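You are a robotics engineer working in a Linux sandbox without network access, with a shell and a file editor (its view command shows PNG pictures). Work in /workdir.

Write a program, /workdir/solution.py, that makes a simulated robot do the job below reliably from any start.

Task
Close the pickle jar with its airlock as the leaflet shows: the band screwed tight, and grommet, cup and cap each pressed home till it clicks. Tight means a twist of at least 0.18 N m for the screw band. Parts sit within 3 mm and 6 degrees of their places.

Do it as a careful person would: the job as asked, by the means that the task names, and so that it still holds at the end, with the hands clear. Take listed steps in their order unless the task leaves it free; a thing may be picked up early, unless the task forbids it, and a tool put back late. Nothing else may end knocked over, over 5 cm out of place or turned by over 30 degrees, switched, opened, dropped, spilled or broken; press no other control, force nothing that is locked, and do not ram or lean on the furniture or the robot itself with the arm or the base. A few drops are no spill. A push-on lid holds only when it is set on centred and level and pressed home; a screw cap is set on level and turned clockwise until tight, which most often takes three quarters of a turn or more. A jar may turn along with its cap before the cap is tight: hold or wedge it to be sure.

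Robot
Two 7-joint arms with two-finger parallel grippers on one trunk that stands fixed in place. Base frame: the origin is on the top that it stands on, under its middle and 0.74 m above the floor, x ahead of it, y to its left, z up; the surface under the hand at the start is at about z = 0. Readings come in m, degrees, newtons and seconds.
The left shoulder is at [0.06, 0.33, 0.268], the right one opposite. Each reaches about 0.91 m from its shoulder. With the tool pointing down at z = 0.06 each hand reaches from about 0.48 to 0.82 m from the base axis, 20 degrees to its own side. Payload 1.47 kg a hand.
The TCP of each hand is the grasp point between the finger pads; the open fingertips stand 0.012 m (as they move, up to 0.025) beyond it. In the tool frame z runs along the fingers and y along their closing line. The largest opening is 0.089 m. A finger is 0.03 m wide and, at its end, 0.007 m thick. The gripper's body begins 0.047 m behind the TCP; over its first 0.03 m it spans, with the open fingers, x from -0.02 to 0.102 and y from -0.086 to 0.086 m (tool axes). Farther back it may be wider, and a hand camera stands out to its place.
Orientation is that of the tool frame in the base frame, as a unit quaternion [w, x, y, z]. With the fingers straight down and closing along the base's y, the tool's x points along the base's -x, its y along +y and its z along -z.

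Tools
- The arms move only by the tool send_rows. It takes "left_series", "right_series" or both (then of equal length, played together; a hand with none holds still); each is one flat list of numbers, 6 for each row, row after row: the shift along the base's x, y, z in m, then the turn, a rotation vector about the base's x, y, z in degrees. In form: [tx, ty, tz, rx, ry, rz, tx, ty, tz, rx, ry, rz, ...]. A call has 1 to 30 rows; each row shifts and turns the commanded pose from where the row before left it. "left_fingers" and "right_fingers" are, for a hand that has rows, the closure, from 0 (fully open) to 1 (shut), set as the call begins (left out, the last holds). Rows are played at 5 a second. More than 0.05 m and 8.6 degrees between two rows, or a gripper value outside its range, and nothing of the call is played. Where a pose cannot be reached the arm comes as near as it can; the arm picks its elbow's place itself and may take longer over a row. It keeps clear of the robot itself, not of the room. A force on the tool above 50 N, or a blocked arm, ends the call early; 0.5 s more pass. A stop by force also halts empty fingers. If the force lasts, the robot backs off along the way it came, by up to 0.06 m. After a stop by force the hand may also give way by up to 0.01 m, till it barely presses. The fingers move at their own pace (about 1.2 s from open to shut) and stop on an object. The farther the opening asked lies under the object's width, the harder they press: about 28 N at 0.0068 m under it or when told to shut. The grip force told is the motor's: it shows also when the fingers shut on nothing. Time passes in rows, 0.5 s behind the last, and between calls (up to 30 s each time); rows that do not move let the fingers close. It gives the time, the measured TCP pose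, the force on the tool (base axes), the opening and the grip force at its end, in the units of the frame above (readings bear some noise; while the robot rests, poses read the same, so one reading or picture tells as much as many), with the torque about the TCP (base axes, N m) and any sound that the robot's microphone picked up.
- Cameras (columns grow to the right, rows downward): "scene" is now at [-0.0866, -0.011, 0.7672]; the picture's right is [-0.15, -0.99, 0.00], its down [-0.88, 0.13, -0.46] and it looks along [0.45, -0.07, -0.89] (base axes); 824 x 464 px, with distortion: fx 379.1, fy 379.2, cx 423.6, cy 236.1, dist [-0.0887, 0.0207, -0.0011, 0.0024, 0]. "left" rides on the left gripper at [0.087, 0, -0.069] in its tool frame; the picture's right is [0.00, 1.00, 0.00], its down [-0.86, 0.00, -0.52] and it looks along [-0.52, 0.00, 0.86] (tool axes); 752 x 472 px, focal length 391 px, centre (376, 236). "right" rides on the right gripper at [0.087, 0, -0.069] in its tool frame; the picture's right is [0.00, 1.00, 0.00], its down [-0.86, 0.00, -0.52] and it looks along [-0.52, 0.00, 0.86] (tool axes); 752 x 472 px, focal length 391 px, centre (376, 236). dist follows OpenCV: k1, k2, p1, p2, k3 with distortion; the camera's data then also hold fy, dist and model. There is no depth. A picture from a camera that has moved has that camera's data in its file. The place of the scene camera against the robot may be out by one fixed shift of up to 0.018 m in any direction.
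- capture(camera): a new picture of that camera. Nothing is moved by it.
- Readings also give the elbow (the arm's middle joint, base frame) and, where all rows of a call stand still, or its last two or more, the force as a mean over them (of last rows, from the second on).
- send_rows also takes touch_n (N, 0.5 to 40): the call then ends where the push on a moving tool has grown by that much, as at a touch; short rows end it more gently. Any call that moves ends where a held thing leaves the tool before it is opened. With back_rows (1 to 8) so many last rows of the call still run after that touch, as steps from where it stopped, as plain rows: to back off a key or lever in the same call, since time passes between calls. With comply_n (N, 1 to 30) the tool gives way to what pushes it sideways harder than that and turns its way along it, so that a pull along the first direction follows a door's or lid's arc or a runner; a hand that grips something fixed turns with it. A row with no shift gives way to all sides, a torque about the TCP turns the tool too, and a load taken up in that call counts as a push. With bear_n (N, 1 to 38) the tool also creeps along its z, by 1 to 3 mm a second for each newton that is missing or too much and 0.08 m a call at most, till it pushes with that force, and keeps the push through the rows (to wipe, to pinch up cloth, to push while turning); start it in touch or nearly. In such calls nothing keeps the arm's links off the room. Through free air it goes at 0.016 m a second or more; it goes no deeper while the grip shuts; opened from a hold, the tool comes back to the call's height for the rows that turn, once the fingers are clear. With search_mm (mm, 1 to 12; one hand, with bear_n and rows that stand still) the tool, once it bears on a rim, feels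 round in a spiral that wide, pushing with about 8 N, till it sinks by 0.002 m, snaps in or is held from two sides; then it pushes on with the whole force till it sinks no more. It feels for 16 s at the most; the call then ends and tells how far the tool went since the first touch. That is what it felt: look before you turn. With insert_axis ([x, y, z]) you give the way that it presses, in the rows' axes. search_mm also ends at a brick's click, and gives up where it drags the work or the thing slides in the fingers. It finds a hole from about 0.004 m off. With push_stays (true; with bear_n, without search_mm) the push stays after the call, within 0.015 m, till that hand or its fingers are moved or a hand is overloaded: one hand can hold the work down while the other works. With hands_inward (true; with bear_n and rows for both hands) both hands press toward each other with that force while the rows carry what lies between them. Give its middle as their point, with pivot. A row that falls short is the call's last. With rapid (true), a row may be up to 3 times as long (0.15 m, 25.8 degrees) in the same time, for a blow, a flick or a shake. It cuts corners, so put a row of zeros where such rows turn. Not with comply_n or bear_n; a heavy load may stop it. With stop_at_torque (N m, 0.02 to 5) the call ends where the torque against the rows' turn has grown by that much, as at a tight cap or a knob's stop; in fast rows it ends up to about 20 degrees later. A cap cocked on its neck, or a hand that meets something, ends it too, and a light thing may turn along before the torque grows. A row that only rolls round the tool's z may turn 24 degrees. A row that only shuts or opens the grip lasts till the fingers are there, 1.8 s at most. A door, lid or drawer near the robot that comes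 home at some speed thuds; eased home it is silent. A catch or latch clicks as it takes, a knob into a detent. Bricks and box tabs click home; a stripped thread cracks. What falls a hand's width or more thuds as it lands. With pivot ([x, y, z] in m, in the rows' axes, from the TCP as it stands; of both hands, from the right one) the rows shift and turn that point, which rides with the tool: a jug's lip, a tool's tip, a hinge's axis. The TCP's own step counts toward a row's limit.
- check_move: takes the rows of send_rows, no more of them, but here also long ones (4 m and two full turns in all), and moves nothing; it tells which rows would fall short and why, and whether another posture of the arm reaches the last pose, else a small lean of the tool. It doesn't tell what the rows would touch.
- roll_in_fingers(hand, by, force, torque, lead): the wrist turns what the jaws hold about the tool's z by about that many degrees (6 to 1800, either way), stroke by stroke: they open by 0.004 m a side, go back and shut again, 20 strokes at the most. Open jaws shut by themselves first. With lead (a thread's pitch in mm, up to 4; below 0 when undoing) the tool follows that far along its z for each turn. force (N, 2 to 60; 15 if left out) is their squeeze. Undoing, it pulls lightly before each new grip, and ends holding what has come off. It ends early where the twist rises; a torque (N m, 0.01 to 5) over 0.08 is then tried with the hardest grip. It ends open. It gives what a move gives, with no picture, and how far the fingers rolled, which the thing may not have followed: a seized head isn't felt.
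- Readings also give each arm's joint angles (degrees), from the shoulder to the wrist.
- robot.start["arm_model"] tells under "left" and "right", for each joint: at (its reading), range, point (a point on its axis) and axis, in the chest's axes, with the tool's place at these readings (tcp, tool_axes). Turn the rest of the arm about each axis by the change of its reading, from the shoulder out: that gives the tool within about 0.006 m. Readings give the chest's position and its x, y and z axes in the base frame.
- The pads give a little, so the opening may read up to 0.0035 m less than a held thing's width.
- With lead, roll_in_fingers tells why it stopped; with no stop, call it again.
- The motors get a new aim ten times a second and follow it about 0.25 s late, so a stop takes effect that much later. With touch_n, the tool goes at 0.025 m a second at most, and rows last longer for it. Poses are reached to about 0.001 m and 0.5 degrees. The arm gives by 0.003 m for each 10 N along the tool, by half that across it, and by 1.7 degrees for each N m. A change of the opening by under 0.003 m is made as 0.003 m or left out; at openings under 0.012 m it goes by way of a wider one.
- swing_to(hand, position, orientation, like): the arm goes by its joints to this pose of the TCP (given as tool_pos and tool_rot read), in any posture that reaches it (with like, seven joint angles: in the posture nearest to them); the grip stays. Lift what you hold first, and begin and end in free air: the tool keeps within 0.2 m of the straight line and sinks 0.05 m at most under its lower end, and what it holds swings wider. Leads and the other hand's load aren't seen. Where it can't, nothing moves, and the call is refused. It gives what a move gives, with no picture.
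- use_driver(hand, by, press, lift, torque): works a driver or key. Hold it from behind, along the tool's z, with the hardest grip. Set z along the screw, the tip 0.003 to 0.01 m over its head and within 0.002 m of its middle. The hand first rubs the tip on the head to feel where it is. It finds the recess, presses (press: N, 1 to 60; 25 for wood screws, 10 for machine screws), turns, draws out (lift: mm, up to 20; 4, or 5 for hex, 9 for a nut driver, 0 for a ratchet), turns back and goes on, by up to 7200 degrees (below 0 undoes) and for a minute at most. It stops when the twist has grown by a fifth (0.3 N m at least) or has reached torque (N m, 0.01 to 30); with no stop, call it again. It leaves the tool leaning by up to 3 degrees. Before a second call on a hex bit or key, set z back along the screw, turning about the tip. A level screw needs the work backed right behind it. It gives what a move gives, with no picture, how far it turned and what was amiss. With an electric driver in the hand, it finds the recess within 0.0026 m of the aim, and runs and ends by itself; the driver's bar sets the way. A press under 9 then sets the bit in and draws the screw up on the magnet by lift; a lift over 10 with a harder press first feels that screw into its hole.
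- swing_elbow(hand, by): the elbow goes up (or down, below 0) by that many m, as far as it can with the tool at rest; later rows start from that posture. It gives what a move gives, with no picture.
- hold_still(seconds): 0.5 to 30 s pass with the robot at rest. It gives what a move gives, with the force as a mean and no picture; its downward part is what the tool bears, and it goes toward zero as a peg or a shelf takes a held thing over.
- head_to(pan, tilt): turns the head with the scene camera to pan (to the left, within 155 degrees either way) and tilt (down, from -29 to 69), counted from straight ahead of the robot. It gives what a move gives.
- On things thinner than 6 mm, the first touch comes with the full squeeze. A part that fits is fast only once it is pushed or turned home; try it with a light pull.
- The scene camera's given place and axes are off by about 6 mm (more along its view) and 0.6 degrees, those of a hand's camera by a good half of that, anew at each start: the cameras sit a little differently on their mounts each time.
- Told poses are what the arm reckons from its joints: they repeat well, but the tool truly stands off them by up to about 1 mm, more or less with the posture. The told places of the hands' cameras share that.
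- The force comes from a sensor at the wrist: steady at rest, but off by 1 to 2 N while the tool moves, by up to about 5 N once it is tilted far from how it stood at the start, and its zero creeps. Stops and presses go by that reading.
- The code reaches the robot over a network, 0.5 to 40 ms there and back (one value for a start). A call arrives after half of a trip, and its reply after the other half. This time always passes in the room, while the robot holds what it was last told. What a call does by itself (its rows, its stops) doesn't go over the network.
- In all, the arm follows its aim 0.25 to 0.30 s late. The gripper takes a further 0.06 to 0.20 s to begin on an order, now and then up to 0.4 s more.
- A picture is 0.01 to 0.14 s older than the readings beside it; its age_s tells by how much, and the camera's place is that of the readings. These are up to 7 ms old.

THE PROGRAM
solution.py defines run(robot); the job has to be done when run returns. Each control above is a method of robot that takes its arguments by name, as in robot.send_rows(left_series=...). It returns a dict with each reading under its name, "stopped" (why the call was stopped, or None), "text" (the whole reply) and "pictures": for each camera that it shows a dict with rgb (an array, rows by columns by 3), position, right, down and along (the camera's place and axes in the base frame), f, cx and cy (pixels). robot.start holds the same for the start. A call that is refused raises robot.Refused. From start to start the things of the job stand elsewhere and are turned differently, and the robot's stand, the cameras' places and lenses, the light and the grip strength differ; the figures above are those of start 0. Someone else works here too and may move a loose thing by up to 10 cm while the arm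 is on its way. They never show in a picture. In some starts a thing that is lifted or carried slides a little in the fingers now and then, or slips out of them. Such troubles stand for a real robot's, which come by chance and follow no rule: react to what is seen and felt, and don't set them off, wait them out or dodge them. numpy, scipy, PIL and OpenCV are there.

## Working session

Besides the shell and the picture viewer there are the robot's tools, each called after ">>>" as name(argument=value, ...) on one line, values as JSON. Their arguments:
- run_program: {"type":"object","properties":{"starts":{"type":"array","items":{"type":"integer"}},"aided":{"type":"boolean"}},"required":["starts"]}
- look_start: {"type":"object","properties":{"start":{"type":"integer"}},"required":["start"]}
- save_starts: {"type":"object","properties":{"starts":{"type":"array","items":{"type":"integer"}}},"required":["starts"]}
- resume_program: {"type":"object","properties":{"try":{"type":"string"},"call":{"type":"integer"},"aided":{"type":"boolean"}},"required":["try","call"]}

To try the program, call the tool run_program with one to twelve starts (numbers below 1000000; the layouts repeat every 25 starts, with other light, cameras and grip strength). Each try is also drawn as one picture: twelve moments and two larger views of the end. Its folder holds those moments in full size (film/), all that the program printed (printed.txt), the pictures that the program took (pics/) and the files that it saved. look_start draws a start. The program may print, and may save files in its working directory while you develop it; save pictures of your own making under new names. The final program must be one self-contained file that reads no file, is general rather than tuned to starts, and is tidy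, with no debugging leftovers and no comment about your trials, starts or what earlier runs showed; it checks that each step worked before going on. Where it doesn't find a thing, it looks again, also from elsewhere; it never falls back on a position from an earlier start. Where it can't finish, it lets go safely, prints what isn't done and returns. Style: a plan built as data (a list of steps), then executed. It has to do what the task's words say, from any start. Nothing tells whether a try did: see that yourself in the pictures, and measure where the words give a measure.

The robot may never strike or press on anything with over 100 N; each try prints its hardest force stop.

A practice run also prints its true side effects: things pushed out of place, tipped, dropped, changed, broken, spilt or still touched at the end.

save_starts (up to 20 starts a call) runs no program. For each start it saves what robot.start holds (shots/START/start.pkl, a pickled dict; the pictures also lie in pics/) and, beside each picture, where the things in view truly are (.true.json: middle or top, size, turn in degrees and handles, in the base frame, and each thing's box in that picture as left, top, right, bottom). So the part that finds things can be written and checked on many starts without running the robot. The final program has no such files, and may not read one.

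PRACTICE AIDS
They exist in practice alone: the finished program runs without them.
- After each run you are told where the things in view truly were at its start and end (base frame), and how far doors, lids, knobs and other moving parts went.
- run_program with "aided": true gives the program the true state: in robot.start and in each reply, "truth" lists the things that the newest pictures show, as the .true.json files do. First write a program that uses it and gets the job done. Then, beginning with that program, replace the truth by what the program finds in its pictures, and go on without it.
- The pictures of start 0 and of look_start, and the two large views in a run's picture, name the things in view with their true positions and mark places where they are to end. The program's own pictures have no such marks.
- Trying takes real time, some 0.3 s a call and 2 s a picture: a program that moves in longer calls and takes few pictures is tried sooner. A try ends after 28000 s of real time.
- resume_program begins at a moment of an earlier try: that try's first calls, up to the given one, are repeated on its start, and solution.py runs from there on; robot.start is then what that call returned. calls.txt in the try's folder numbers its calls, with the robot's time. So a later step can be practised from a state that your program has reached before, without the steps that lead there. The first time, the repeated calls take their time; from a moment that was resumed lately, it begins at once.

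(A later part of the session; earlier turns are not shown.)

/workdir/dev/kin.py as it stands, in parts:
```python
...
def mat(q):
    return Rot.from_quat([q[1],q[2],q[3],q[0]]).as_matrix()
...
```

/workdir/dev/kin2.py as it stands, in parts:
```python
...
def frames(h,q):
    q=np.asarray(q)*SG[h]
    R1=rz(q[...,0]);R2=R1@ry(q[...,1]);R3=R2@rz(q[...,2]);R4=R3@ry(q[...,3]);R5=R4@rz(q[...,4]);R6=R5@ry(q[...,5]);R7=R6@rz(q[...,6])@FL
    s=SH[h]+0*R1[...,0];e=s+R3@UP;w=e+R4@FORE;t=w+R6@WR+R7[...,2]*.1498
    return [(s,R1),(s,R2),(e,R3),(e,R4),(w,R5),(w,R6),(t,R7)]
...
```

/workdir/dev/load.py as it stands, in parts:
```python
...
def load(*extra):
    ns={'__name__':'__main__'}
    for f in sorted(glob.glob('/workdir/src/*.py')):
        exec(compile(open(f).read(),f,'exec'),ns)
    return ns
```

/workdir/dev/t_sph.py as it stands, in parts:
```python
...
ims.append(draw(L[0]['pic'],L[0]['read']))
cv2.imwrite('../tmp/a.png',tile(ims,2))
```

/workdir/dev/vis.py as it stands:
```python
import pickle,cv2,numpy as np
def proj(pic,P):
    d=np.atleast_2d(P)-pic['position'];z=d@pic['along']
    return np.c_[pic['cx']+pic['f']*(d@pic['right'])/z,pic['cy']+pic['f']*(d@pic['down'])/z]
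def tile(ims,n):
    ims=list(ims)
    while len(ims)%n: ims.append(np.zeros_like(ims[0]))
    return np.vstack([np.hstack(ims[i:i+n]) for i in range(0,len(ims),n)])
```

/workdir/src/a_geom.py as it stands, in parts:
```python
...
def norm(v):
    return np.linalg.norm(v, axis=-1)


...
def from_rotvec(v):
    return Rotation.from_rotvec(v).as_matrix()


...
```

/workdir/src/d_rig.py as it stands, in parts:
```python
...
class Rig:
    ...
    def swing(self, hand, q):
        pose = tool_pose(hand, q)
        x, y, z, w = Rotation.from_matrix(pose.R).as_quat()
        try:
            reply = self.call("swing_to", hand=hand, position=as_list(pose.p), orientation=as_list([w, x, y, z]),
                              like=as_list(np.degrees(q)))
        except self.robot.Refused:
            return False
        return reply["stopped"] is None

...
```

>>> run_program(starts=[0], aided=true)

```text
start 0: the program ran to its end; ended at 381 s after 295 calls; force stops 0; side effects: none; picture: runs/011_start0/film.png
truly, at the start (base frame, m): pickle jar middle [0.244, -0.091, 0.07], turned -93.0 degrees; pickle guard middle [0.195, 0.051, 0.021], turned -165.0 degrees; rubber seal middle [0.224, 0.114, 0.014], turned -84.0 degrees; airlock lid middle [0.216, 0.193, 0.019], turned -84.0 degrees; screw band middle [0.208, 0.275, 0.019], turned -84.0 degrees; rubber grommet middle [0.175, -0.224, 0.019], turned -173.0 degrees; airlock cup middle [0.263, -0.328, 0.019], turned -28.0 degrees; vented cap middle [0.264, -0.434, 0.007], turned 2.0 degrees; airlock leaflet middle [0.494, -0.074, 0.133], turned -104.0 degrees; lid board middle [0.22, 0.153, 0.005], turned -84.0 degrees; airlock board middle [0.182, -0.355, 0.012], turned -90.0 degrees
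truly, at the end (base frame, m): pickle jar middle [0.244, -0.091, 0.07], turned -93.0 degrees; pickle guard middle [0.195, 0.051, 0.021], turned -165.0 degrees; rubber seal middle [0.224, 0.114, 0.014], turned -84.0 degrees; airlock lid middle [0.216, 0.193, 0.019], turned -84.0 degrees; floating bell middle [0.182, -0.39, 0.026], turned -90.0 degrees; screw band middle [0.208, 0.275, 0.019], turned -84.0 degrees; rubber grommet middle [0.175, -0.224, 0.019], turned -173.0 degrees; airlock cup middle [0.263, -0.328, 0.019], turned -28.0 degrees; vented cap middle [0.264, -0.434, 0.007], turned 2.0 degrees
True
True
zero t=26.8 p=[0.2999, 0.0521, 0.3032] F=[-0.3, -0.5, -0.4] M=[0.08, -0.04, -0.02] w=0.0888 g=0.0  [-0.068, 0.705, 0.703, 0.068]
zero t=27.6 p=[0.2999, 0.0521, 0.3032] F=[-0.2, -0.4, -0.3] M=[0.07, -0.02, -0.01] w=0.0888 g=0.0  [-0.068, 0.705, 0.703, 0.068]
zero t=28.3 p=[0.2999, 0.0521, 0.3032] F=[-0.2, -0.4, -0.4] M=[0.07, -0.03, -0.02] w=0.0888 g=0.0  [-0.068, 0.705, 0.703, 0.068]
corr [-5.55111512e-14  6.00000000e-01  6.00000000e-01] [-0.08  0.08  0.01]
corr [-0.2 -0.6 -0.4] [0. 0. 0.]
corr [-0.1  0.7  0.5] [0. 0. 0.]
corr [ 0.9 -0.6 -0.5] [-0.08  0.08  0.01]
step [ 0.9 -0.5 -0.3]
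step [ 0.8 -0.5 -0.4]
step [ 0.9 -0.5 -0.4]
step [ 2.  -0.6 -0.4]
step [ 1.8 -0.7 -0.3]
step [ 1.9 -0.7 -0.3]
step [ 1.9 -0.7 -0.3]
step [ 1.9 -0.7 -0.3]
step [ 1.8 -0.7 -0.3]
step [ 0.7 -0.6 -0.6]
step [ 0.8 -0.5 -0.7]
step [ 0.8 -0.5 -0.6]
['scene', 'far', 'far', 'far', 'far', 'pickle jar|3|90', 'pickle jar|3|270', 'pickle jar|31|0', 'pickle jar|31|90', 'pickle jar|31|180', 'pickle jar|31|270', 'pickle jar|62|120', 'pickle jar|62|180', 'pickle jar|62|240', 'pickle jar|62|300', 'pickle guard|31|270', 'pickle guard|62|240', 'pickle guard|62|300', 'rubber seal|3|90', 'rubber seal|31|0', 'rubber seal|31|90', 'rubber seal|31|180', 'rubber seal|31|270', 'rubber seal|62|60', 'rubber seal|62|120', 'rubber seal|62|180', 'rubber seal|62|240', 'rubber seal|62|300', 'airlock lid|3|90', 'airlock lid|3|270', 'airlock lid|31|0', 'airlock lid|31|270', 'airlock lid|62|60', 'airlock lid|62|120', 'airlock lid|62|180', 'airlock lid|62|240', 'screw band|3|270', 'screw band|62|120', 'screw band|62|180', 'screw band|62|240', 'w|0.089', 'w|0.07', 'w|0.055', 'w|0.04', 'w|0.02', 'w|0', 'far', 'far', 'far', 'far', 'pickle jar|3|90', 'pickle jar|3|270', 'pickle jar|31|0', 'pickle jar|31|90', 'pickle jar|31|180', 'pickle jar|31|270', 'pickle jar|62|0', 'pickle jar|62|120', 'pickle jar|62|180', 'pickle jar|62|240', 'pickle jar|62|300', 'airlock cup|3|90', 'airlock cup|3|270', 'airlock cup|31|0', 'airlock cup|31|90', 'airlock cup|31|270', 'airlock cup|62|120', 'airlock cup|62|240', 'vented cap|31|0', 'vented cap|31|90', 'vented cap|31|180', 'vented cap|31|270', 'vented cap|62|60', 'vented cap|62|120', 'vented cap|62|180', 'vented cap|62|240', 'floating bell|3|270', 'floating bell|62|120', 'floating bell|62|180', 'w|0.089', 'w|0.07', 'w|0.055', 'w|0.04', 'w|0.02', 'w|0']
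```

```bash
cd /workdir; head -24 runs/011_start0/printed.txt | cut -c1-200
```

```text
True
True
zero t=26.8 p=[0.2999, 0.0521, 0.3032] F=[-0.3, -0.5, -0.4] M=[0.08, -0.04, -0.02] w=0.0888 g=0.0  [-0.068, 0.705, 0.703, 0.068]
zero t=27.6 p=[0.2999, 0.0521, 0.3032] F=[-0.2, -0.4, -0.3] M=[0.07, -0.02, -0.01] w=0.0888 g=0.0  [-0.068, 0.705, 0.703, 0.068]
zero t=28.3 p=[0.2999, 0.0521, 0.3032] F=[-0.2, -0.4, -0.4] M=[0.07, -0.03, -0.02] w=0.0888 g=0.0  [-0.068, 0.705, 0.703, 0.068]
corr [-5.55111512e-14  6.00000000e-01  6.00000000e-01] [-0.08  0.08  0.01]
corr [-0.2 -0.6 -0.4] [0. 0. 0.]
corr [-0.1  0.7  0.5] [0. 0. 0.]
corr [ 0.9 -0.6 -0.5] [-0.08  0.08  0.01]
step [ 0.9 -0.5 -0.3]
step [ 0.8 -0.5 -0.4]
step [ 0.9 -0.5 -0.4]
step [ 2.  -0.6 -0.4]
step [ 1.8 -0.7 -0.3]
step [ 1.9 -0.7 -0.3]
step [ 1.9 -0.7 -0.3]
step [ 1.9 -0.7 -0.3]
step [ 1.8 -0.7 -0.3]
step [ 0.7 -0.6 -0.6]
step [ 0.8 -0.5 -0.7]
step [ 0.8 -0.5 -0.6]
['scene', 'far', 'far', 'far', 'far', 'pickle jar|3|90', 'pickle jar|3|270', 'pickle jar|31|0', 'pickle jar|31|90', 'pickle jar|31|180', 'pickle jar|31|270', 'pickle jar|62|120', 'pickle jar|62|180', 
```

```bash
cd /workdir/dev; cat > sheet.py <<'E'
from vis import *
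import sys
L=pickle.load(open(sys.argv[1],'rb'))
def crop(l,w=150,s=2):
    im=l['pic']['rgb'][236-w+20:236+w-20,376-w:376+w,::-1]
    im=cv2.resize(im,None,fx=s,fy=s,interpolation=cv2.INTER_CUBIC);im=(255*(im/255.)**.75).astype(np.uint8)
    cv2.putText(im,l['tag'],(3,15),0,.5,(255,255,255));return im
tags=sys.argv[2].split(',')
ims=[]
for t in tags:
    ims.append(crop([l for l in L if l['tag']==t][0],int(sys.argv[3]),float(sys.argv[4])))
cv2.imwrite('../tmp/a.png',tile(ims,int(sys.argv[5])))
E
python3 sheet.py ../runs/011_start0/log.pkl "pickle guard|62|240,rubber seal|62|240,rubber seal|3|90,airlock lid|62|240,airlock lid|3|90,screw band|62|240,screw band|3|270,airlock cup|3|90,airlock cup|62|240,airlock cup|31|0,vented cap|62|240,floating bell|62|120" 120 1.9 4
```

```text
(no output)
```

View /workdir/tmp/a.png

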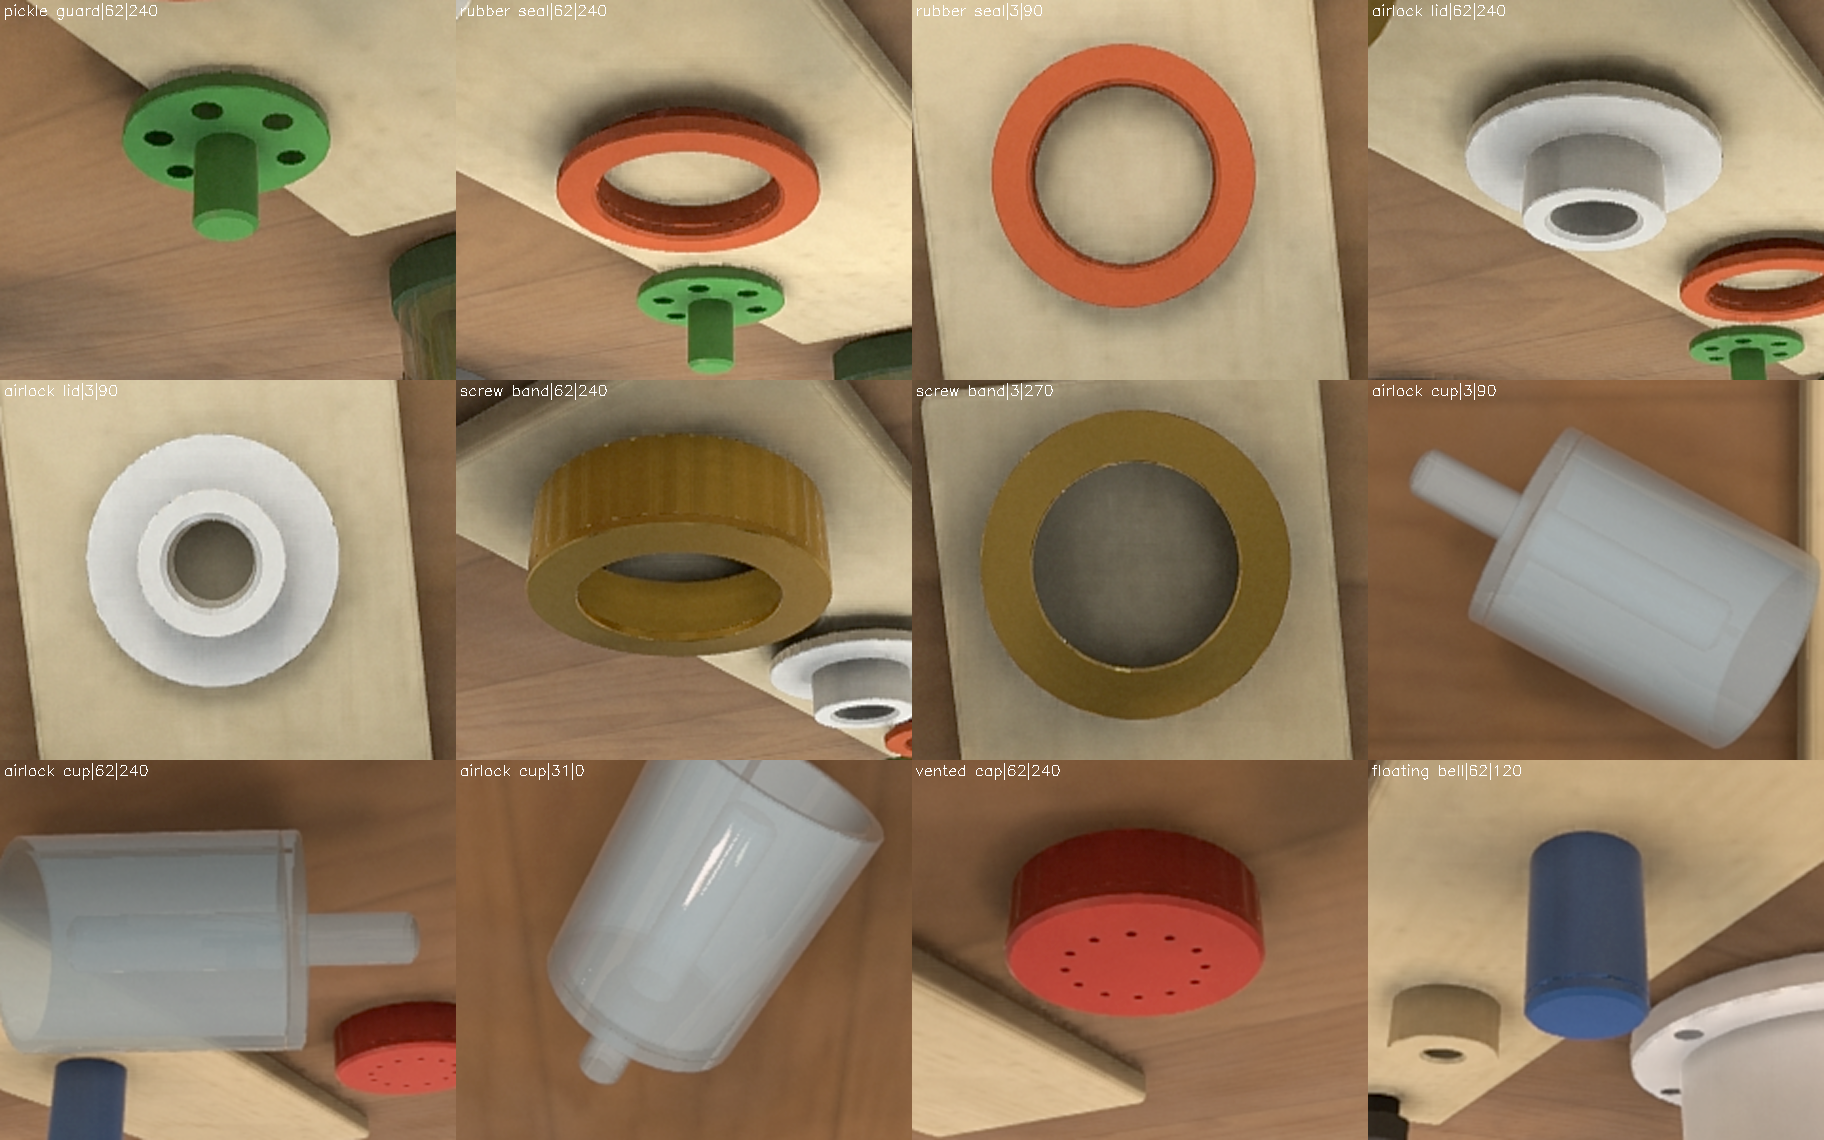

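```bash
cd /workdir/dev; cat > ba.py <<'E'
import pickle,cv2,numpy as np,sys
from scipy.optimize import least_squares
from scipy.spatial.transform import Rotation as Rot
def camRt(pic):
    R=Rot.from_matrix(np.c_[pic['right'],pic['down'],pic['along']]).as_matrix();return R,np.array(pic['position'])
def ba(L,free_intr=False,verbose=True):
    sift=cv2.SIFT_create(3000,contrastThreshold=.012)
    F=[]
    for l in L:
        g=cv2.cvtColor(l['pic']['rgb'],cv2.COLOR_RGB2GRAY)
        m=np.full(g.shape,255,np.uint8);m[290:,:250]=0;m[290:,500:]=0
        k,de=sift.detectAndCompute(g,m);F.append((np.array([p.pt for p in k])-.25+.0,de))
    RT=[camRt(l['pic']) for l in L];bf=cv2.BFMatcher();M=[]
    for i in range(len(L)):
        for j in range(i):
            if np.linalg.norm(RT[i][1]-RT[j][1])>.4 or np.linalg.norm(RT[i][1]-RT[j][1])<.02: continue
            ms=[a for a,b in bf.knnMatch(F[i][1],F[j][1],k=2) if a.distance<.65*b.distance]
            if len(ms)>=8:
                ms=sorted(ms,key=lambda a:a.distance)[:60]
                M+= [(i,j,*F[i][0][a.queryIdx],*F[j][0][a.trainIdx]) for a in ms]
    M=np.array(M);I=M[:,0].astype(int);J=M[:,1].astype(int)
    R=np.array([r for r,t in RT]);T=np.array([t for r,t in RT])
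    def res(x,keep=slice(None),pts=False):
        dR=Rot.from_rotvec(x[:3]).as_matrix();f=391.1+x[6];c=np.array([375.5,235.5])+x[7:9]
        Rc=R@dR;Tc=T+R@x[3:6]
        def ray(K,uv):
            n=(uv-c)/f;n=n*(1+x[9]*(n*n).sum(1,keepdims=True))
            d=np.einsum('nij,nj->ni',Rc[K],np.c_[n,np.ones(len(K))]);return d/np.linalg.norm(d,axis=1,keepdims=True)
        a=ray(I[keep],M[keep,2:4]);b=ray(J[keep],M[keep,4:6]);B=Tc[J[keep]]-Tc[I[keep]]
        n=np.cross(a,b);nn=np.linalg.norm(n,axis=1);dist=(B*n).sum(1)/nn
        s=(np.cross(B,b)*n).sum(1)/nn**2;t=(np.cross(B,a)*n).sum(1)/nn**2
        if pts: return Tc[I[keep]]+a*s[:,None],s,t,nn
        return dist*f/np.hypot(s,t)
    x=np.zeros(10);P,s,t,nn=res(x,pts=True)
    keep=(s>.08)&(t>.08)&(s<.8)&(nn>.1)&(np.abs(res(x))<25)
    n=10 if free_intr else 6
    for sc in (4,1,.4):
        r=least_squares(lambda y:res(np.r_[y,np.zeros(10-n)],keep),x[:n],loss='cauchy',f_scale=sc,x_scale=[.01]*3+[.001]*3+[1,1,1,.01][:n-6]);x[:n]=r.x
    e=res(x,keep);P=res(x,keep,True)[0];g=np.abs(e)<1.5
    if verbose:
        tb=g&(np.abs(P[:,2])<.004)
        print('n',keep.sum(),'in',g.sum(),'med',np.median(np.abs(e)).round(3),'rot',np.degrees(x[:3]).round(3),'t',(x[3:6]*1000).round(2),x[6:].round(3),'table z',np.median(P[tb,2]).round(5),P[tb,2].std().round(5))
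    return x
if __name__=='__main__':
    L=pickle.load(open(sys.argv[1],'rb'));out={}
    for h in ('left','right'):
        S=[l for l in L if l['hand']==h and not l['tag'].startswith('w|')]
        ba(S,True);out[h]=ba(S);ba(S[::2]);ba(S[1::2])
    pickle.dump(out,open(sys.argv[1].replace('log','cal'),'wb'))
E
time python3 ba.py ../runs/011_start0/log.pkl
python3 - <<'E'
import pickle,numpy as np
from kin import *
from ba import camRt
L=pickle.load(open('../runs/011_start0/log.pkl','rb'))
for h in ('left','right'):
  X=[]
  for l in L:
    if l['hand']!=h: continue
    R=mat(l['read'][h+'_tool_rot']);p=np.array(l['read'][h+'_tool_pos']);Rc,t=camRt(l['pic'])
    X.append(np.r_[R.T@(t-p)*1000,np.degrees(Rot.from_matrix(R.T@Rc).as_rotvec())])
  print(np.mean(X,0).round(3),np.std(X,0).round(3),Rot.from_rotvec(np.radians(np.mean(X,0)[3:])).as_matrix().round(5))
E
```

```text
n 1107 in 767 med 0.53 rot [ 0.155 -0.123  0.037] t [ 2.32  1.52 -3.58] [-0.103  1.103 -0.349 -0.003] table z 0.00069 0.00171
n 1107 in 765 med 0.569 rot [ 0.067 -0.246  0.08 ] t [ 2.2   1.35 -3.31] [0. 0. 0. 0.] table z 0.00073 0.00156
n 189 in 125 med 0.524 rot [ 0.129 -0.181  0.095] t [ 1.71  1.89 -3.52] [0. 0. 0. 0.] table z 0.0001 0.00178
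n 245 in 153 med 0.646 rot [ 0.038 -0.147  0.114] t [ 1.57  0.88 -2.57] [0. 0. 0. 0.] table z 0.00046 0.0016
n 990 in 733 med 0.362 rot [ 0.087 -0.146  0.524] t [1.43 1.83 4.31] [ 0.116 -0.087 -0.106 -0.   ] table z 0.0013 0.00144
n 990 in 732 med 0.361 rot [ 0.075 -0.137  0.523] t [1.44 1.84 4.42] [0. 0. 0. 0.] table z 0.00132 0.00141
n 306 in 250 med 0.221 rot [ 0.084 -0.129  0.519] t [1.41 1.96 4.43] [0. 0. 0. 0.] table z 0.00117 0.00135
n 128 in 92 med 0.369 rot [-0.024 -0.139  0.634] t [1.33 0.77 6.31] [0. 0. 0. 0.] table z 0.00062 0.00161
[ 86.666  -0.119 -69.928 -24.414 -24.382  87.531] [0.876 0.847 0.369 0.055 0.075 0.045] [[ 8.7000e-04 -8.5592e-01 -5.1710e-01]
 [ 1.0000e+00  6.8000e-04  5.6000e-04]
 [-1.2000e-04 -5.1710e-01  8.5592e-01]]
[ 8.6359e+01 -4.8000e-02 -7.0294e+01 -2.4410e+01 -2.4363e+01  8.7519e+01] [0.868 0.846 0.369 0.044 0.061 0.046] [[ 1.1500e-03 -8.5605e-01 -5.1689e-01]
 [ 1.0000e+00  8.7000e-04  7.7000e-04]
 [-2.1000e-04 -5.1689e-01  8.5605e-01]]
real	0m18.110s
user	0m25.932s
sys	0m1.569s
```

```bash
cd /workdir/dev; python3 - <<'E'
import pickle,numpy as np
from kin import *
from ba import camRt
import kin2
np.set_printoptions(precision=2,suppress=True,linewidth=150)
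L=pickle.load(open('../runs/011_start0/log.pkl','rb'))
for h in ('left','right'):
  A=[];b=[];br=[];D=[]
  for l in L:
    if l['hand']!=h: continue
    R=mat(l['read'][h+'_tool_rot']);p=np.array(l['read'][h+'_tool_pos']);Rc,t=camRt(l['pic'])
    A.append(np.c_[R,np.eye(3)]);b.append((t-p)*1000)
    C=np.array([[0,-.856,-.517],[1,0,0],[0,-.517,.856]])
    br.append(np.degrees(Rot.from_matrix(Rc@(R@C).T).as_rotvec()))
    D.append(kin2.frames(h,np.radians(l['read'][h+'_joint angles']))[-1][0]-p)
  A=np.vstack(A)
  for bb in (b,br):
    bb=np.hstack(bb);x=np.linalg.lstsq(A,bb,rcond=None)[0];print(h,x,(A@x-bb).reshape(-1,3).std(0))
  print('fk',np.mean(D,0)*1000,np.std(D,0)*1000)
for s in range(12):
  d=pickle.load(open(f'../shots/{s}/start.pkl','rb'));o=[]
  for h in ('left','right'):
    R=mat(d[h+'_tool_rot']);p=np.array(d[h+'_tool_pos']);Rc,t=camRt(d['pictures'][h]);o+=[R.T@(t-p)*1000,np.degrees(Rot.from_matrix(Rc@(R@C).T).as_rotvec())]
  print(*o)
E
```

```text
left [ 86.75   0.03 -69.21   0.66   1.08   0.7 ] [0.16 0.18 0.13]
left [-0.   -0.01  0.    0.02 -0.04  0.06] [0.04 0.05 0.05]
fk [-0.01  0.06 -0.07] [0.25 0.26 0.23]
right [ 86.65   0.01 -69.28  -0.82  -0.84   1.11] [0.17 0.16 0.21]
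right [ 0.    0.    0.    0.01 -0.04  0.07] [0.03 0.04 0.04]
fk [-0.04  0.12  0.  ] [0.23 0.26 0.27]
[ 85.9    1.06 -69.7 ] [ 0.02 -0.08  0.11] [ 87.5  -1.  -70.5] [ 0.02 -0.05  0.11]
[ 86.86  -1.3  -69.77] [-0.04 -0.01  0.08] [ 86.5   0.9 -70.1] [-0.03 -0.1   0.04]
[ 86.8    0.76 -69.8 ] [ 0.05 -0.03  0.06] [ 86.66  -0.56 -70.17] [-0.07  0.06 -0.01]
[ 85.5  -0.4 -70. ] [ 0.   -0.07  0.06] [ 87.66   0.5  -70.38] [ 0.01 -0.05  0.05]
[ 85.7   0.  -69.7] [-0.09 -0.   -0.07] [ 87.3   0.1 -69.8] [-0.19 -0.03 -0.05]
[ 85.8   -0.59 -69.7 ] [-0.05  0.    0.1 ] [ 87.4   0.4 -70.1] [-0.02 -0.04  0.1 ]
[ 87.6   0.6 -69.8] [-0.01  0.02 -0.01] [ 86.34  -0.9  -69.83] [-0.05 -0.07  0.02]
[ 85.5  -0.9 -70. ] [0.03 0.06 0.03] [ 87.3   0.9 -70.3] [0.   0.07 0.03]
[ 87.1   1.2 -69.9] [ 0.01  0.05 -0.02] [ 86.46  -1.31 -70.37] [ 0.03  0.06 -0.01]
[ 87.4   0.4 -69.6] [-0.01  0.04  0.01] [ 86.16  -0.5  -70.07] [-0.03  0.06 -0.02]
[ 85.54  -0.03 -69.93] [-0.12 -0.06 -0.02] [ 87.7   0.5 -69.9] [-0.13 -0.02  0.01]
[ 86.    1.4 -69.8] [0.03 0.02 0.01] [ 87.36  -0.64 -70.27] [ 0.04  0.04 -0.02]
```

```bash
cd /workdir/dev; python3 - <<'E'
import re
s=open('ba.py').read()
s=s.replace("""def camRt(pic):
    R=Rot.from_matrix(np.c_[pic['right'],pic['down'],pic['along']]).as_matrix();return R,np.array(pic['position'])
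""","""import kin2
C=Rot.from_matrix([[0,-.856,-.517],[1,0,0],[0,-.517,.856]]).as_matrix()
def camRt(l):
    pic=l['pic'];R=Rot.from_matrix(np.c_[pic['right'],pic['down'],pic['along']]).as_matrix()
    return R,np.array(l['read'][l['hand']+'_tool_pos'])+R@C.T@[.0867,0,-.06925]
""").replace("camRt(l['pic'])","camRt(l)").replace("free_intr=False","free=6").replace("n=10 if free_intr else 6","n=free").replace("np.zeros(10-n)","np.zeros(17-n)").replace("x=np.zeros(10)","x=np.zeros(17)").replace("[1,1,1,.01][:n-6]","([.001]*7+[1,1,1,.01])[:n-6]")
s=s.replace("f=391.1+x[6];c=np.array([375.5,235.5])+x[7:9]","f=391.1+x[13];c=np.array([375.5,235.5])+x[14:16]").replace("x[9]*","x[16]*")
s=s.replace("        Rc=R@dR;Tc=T+R@x[3:6]\n","""        p0,R0=kin2.frames(h,Q)[-1];p1,R1=kin2.frames(h,Q+x[6:13])[-1];E=R1@np.swapaxes(R0,1,2)
        Rc=E@R@dR;Tc=p1+np.einsum('nij,nj->ni',E,T+R@x[3:6]-p0)
""").replace("    def res(x","    h=L[0]['hand'];Q=np.radians([l['read'][h+'_joint angles'] for l in L])\n    def res(x")
s=s.replace("res(np.r_[y,np.zeros(17-n)],keep)","np.r_[res(np.r_[y,np.zeros(17-n)],keep),y[6:13]*100]")
s=s.replace("x[6:].round(3)","np.degrees(x[6:13]).round(3),x[13:].round(3)").replace("ba(S,True);out[h]=ba(S);ba(S[::2]);ba(S[1::2])","ba(S);ba(S,17);out[h]=ba(S,13)")
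open('ba.py','w').write(s)
E
python3 ba.py ../runs/011_start0/log.pkl
```

```text
n 1109 in 766 med 0.571 rot [ 0.066 -0.232  0.069] t [ 2.31  1.42 -3.39] [0. 0. 0. 0. 0. 0. 0.] [0. 0. 0. 0.] table z 0.0003 0.00177
n 1109 in 764 med 0.496 rot [ 0.26  -0.152  0.041] t [ 1.85  2.47 -3.23] [-0.     0.087  0.019  0.074 -0.049  0.048  0.006] [-1.408  0.156 -0.299 -0.003] table z -0.0003 0.00182
n 1109 in 764 med 0.505 rot [ 0.19  -0.179  0.053] t [ 1.89  2.39 -3.62] [ 0.     0.067  0.019  0.094 -0.026  0.056  0.023] [0. 0. 0. 0.] table z -3e-05 0.0017
n 990 in 729 med 0.373 rot [ 0.044 -0.125  0.471] t [1.58 1.6  4.44] [0. 0. 0. 0. 0. 0. 0.] [0. 0. 0. 0.] table z 0.00029 0.00146
n 990 in 729 med 0.348 rot [ 0.072 -0.161  0.514] t [1.55 1.69 3.26] [-0.    -0.139  0.018  0.014  0.02   0.071 -0.013] [ 1.187 -0.275 -0.18  -0.005] table z 0.00078 0.00138
n 990 in 727 med 0.368 rot [ 0.035 -0.129  0.513] t [1.57 1.63 4.48] [ 0.    -0.137  0.013  0.016  0.011  0.064 -0.018] [0. 0. 0. 0.] table z 0.00083 0.00138
```

```bash
cd /workdir/dev; python3 - <<'E'
from vis import *
L=pickle.load(open('../runs/011_start0/log.pkl','rb'))
ims=[]
for t in ('w|0.089','w|0.055','w|0.02'):
    l=[l for l in L if l['tag']==t and l['hand']=='right'][0]
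    im=l['pic']['rgb'][236:,16:736,::-1]
    im=cv2.resize(im,None,fx=2.2,fy=2.2,interpolation=cv2.INTER_CUBIC);ims.append((255*np.clip(im/160.,0,1)**.55).astype(np.uint8))
cv2.imwrite('../tmp/a.png',tile(ims,1))
E
```

```text
(no output)
```

View /workdir/tmp/a.png

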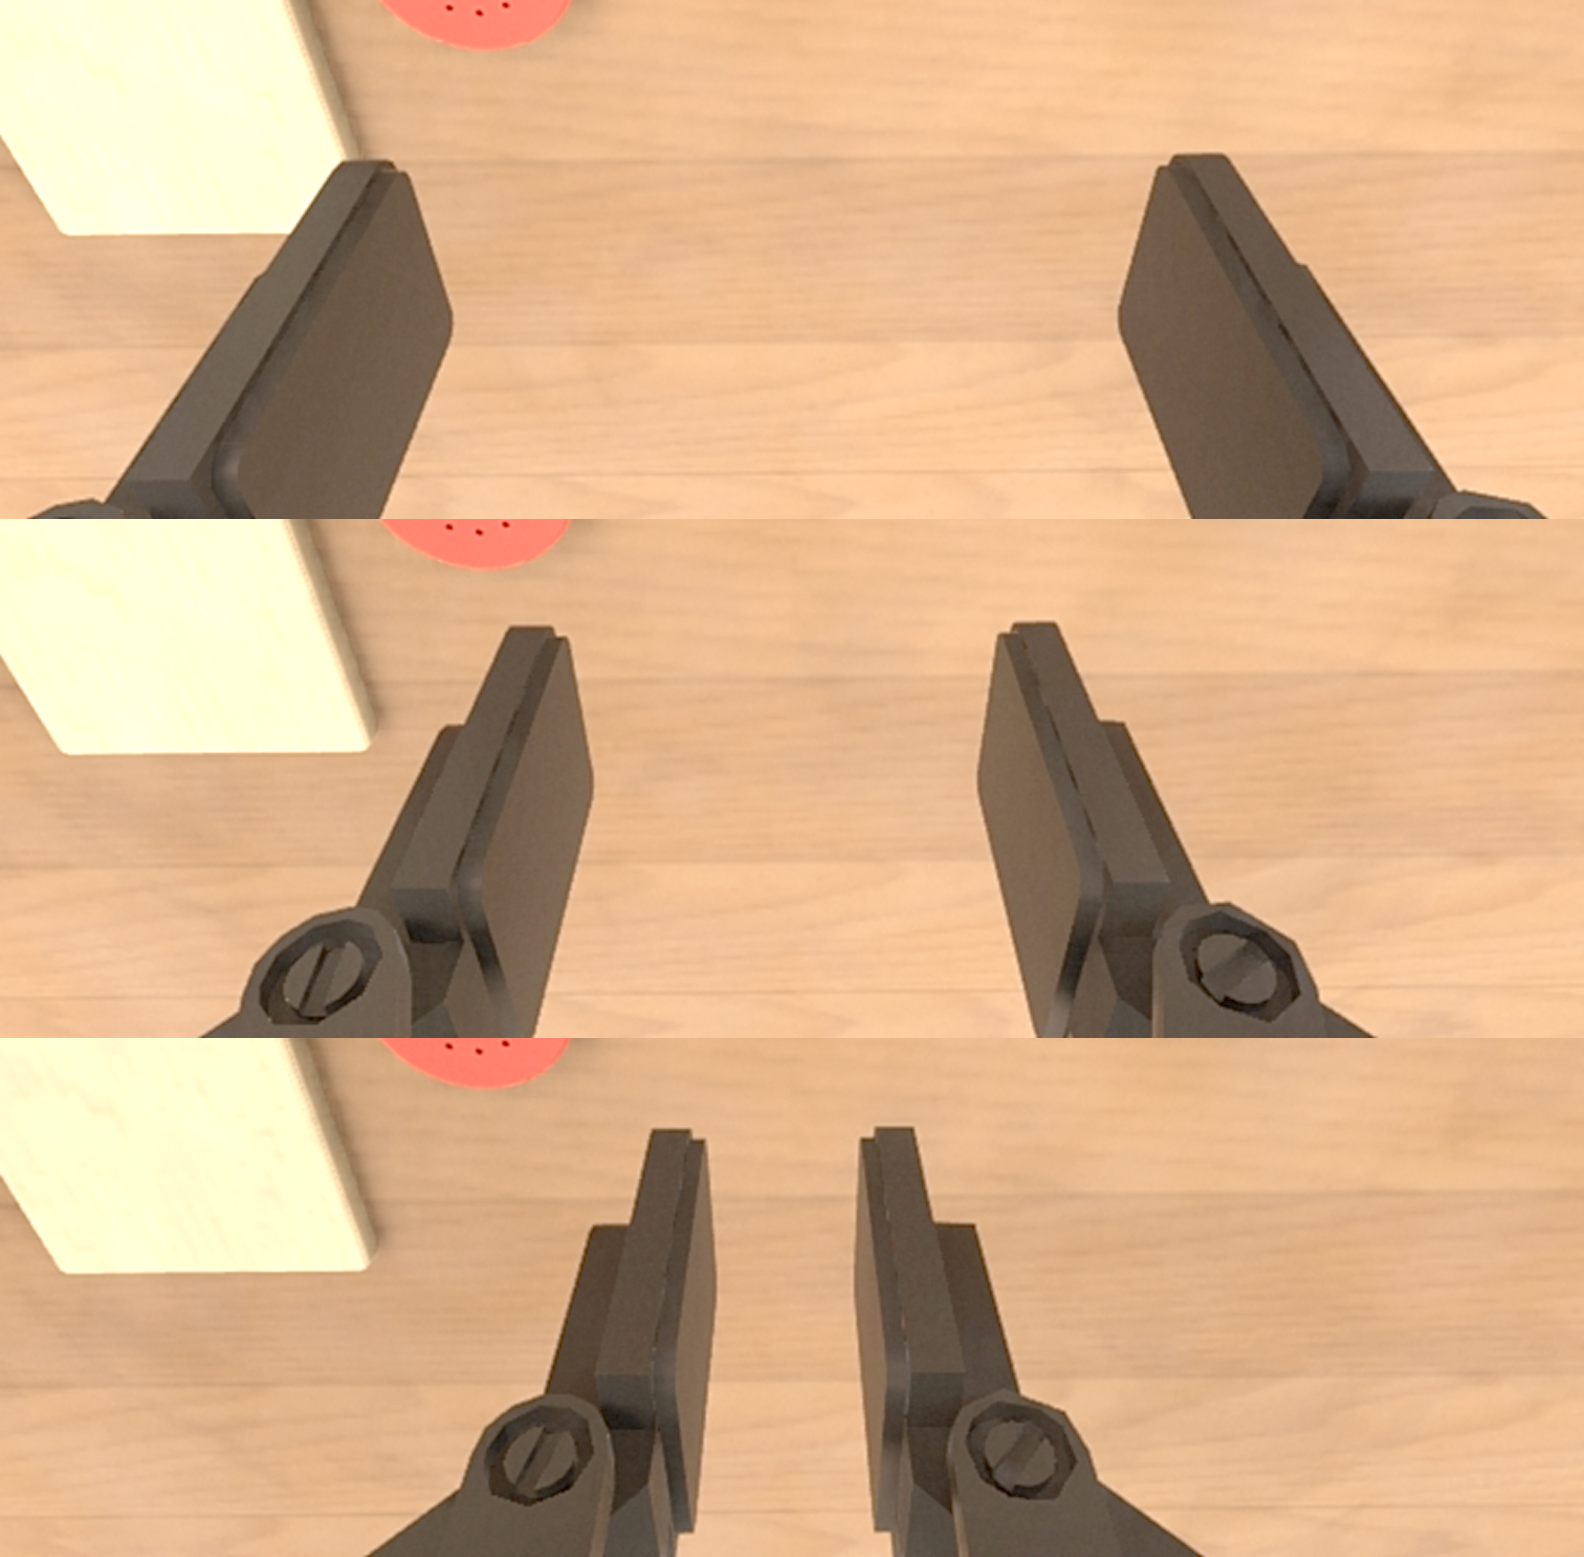

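```bash
cd /workdir; ls -la . src dev runs
```

```text
.:
total 48
drwxr-xr-x  9 agent agent 4096 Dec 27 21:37 .
drwxr-xr-x 22 root  root  4096 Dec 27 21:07 ..
drwxr-xr-x  3 agent agent 4096 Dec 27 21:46 dev
drwxr-xr-x  2 agent agent 4096 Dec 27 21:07 pics
drwxr-xr-x 11 agent agent 4096 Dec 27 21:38 runs
drwxr-xr-x 30 agent agent 4096 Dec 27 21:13 shots
-rw-r--r--  1 agent agent 1563 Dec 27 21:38 solution.py
drwxr-xr-x  2 agent agent 4096 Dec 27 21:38 src
drwxr-xr-x  3 agent agent 4096 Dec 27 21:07 start0
-rw-r--r--  1 agent agent  750 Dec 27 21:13 tab.py
drwxr-xr-x  2 agent agent 4096 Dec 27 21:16 tmp

dev:
total 48
drwxr-xr-x 3 agent agent 4096 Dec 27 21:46 .
drwxr-xr-x 9 agent agent 4096 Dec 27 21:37 ..
drwxr-xr-x 2 agent agent 4096 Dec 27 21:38 __pycache__
-rw-r--r-- 1 agent agent 3193 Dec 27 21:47 ba.py
-rw-r--r-- 1 agent agent 2404 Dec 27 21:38 common.py
-rw-r--r-- 1 agent agent 3383 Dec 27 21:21 ex.py
-rw-r--r-- 1 agent agent 1743 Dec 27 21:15 kin.py
-rw-r--r-- 1 agent agent 2294 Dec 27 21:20 kin2.py
-rw-r--r-- 1 agent agent  178 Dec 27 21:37 load.py
-rw-r--r-- 1 agent agent  518 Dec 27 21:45 sheet.py
-rw-r--r-- 1 agent agent 1483 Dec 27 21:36 t_sph.py
-rw-r--r-- 1 agent agent  362 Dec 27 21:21 vis.py

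runs:
total 44
drwxr-xr-x 11 agent agent 4096 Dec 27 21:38 .
drwxr-xr-x  9 agent agent 4096 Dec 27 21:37 ..
drwxr-xr-x  3 agent agent 4096 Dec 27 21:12 002_start1
drwxr-xr-x  4 agent agent 4096 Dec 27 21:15 004_start0
drwxr-xr-x  4 agent agent 4096 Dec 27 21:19 005_start0
drwxr-xr-x  4 agent agent 4096 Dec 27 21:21 006_start0
drwxr-xr-x  4 agent agent 4096 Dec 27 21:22 007_start0
drwxr-xr-x  4 agent agent 4096 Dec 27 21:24 008_start0
drwxr-xr-x  4 agent agent 4096 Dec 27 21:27 009_start0
drwxr-xr-x  4 agent agent 4096 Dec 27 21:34 010_start0
drwxr-xr-x  4 agent agent 4096 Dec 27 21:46 011_start0

src:
total 28
drwxr-xr-x 2 agent agent 4096 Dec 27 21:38 .
drwxr-xr-x 9 agent agent 4096 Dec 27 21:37 ..
-rw-r--r-- 1 agent agent 6471 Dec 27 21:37 a_geom.py
-rw-r--r-- 1 agent agent 7799 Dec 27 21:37 c_space.py
-rw-r--r-- 1 agent agent 3047 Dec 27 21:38 d_rig.py
```

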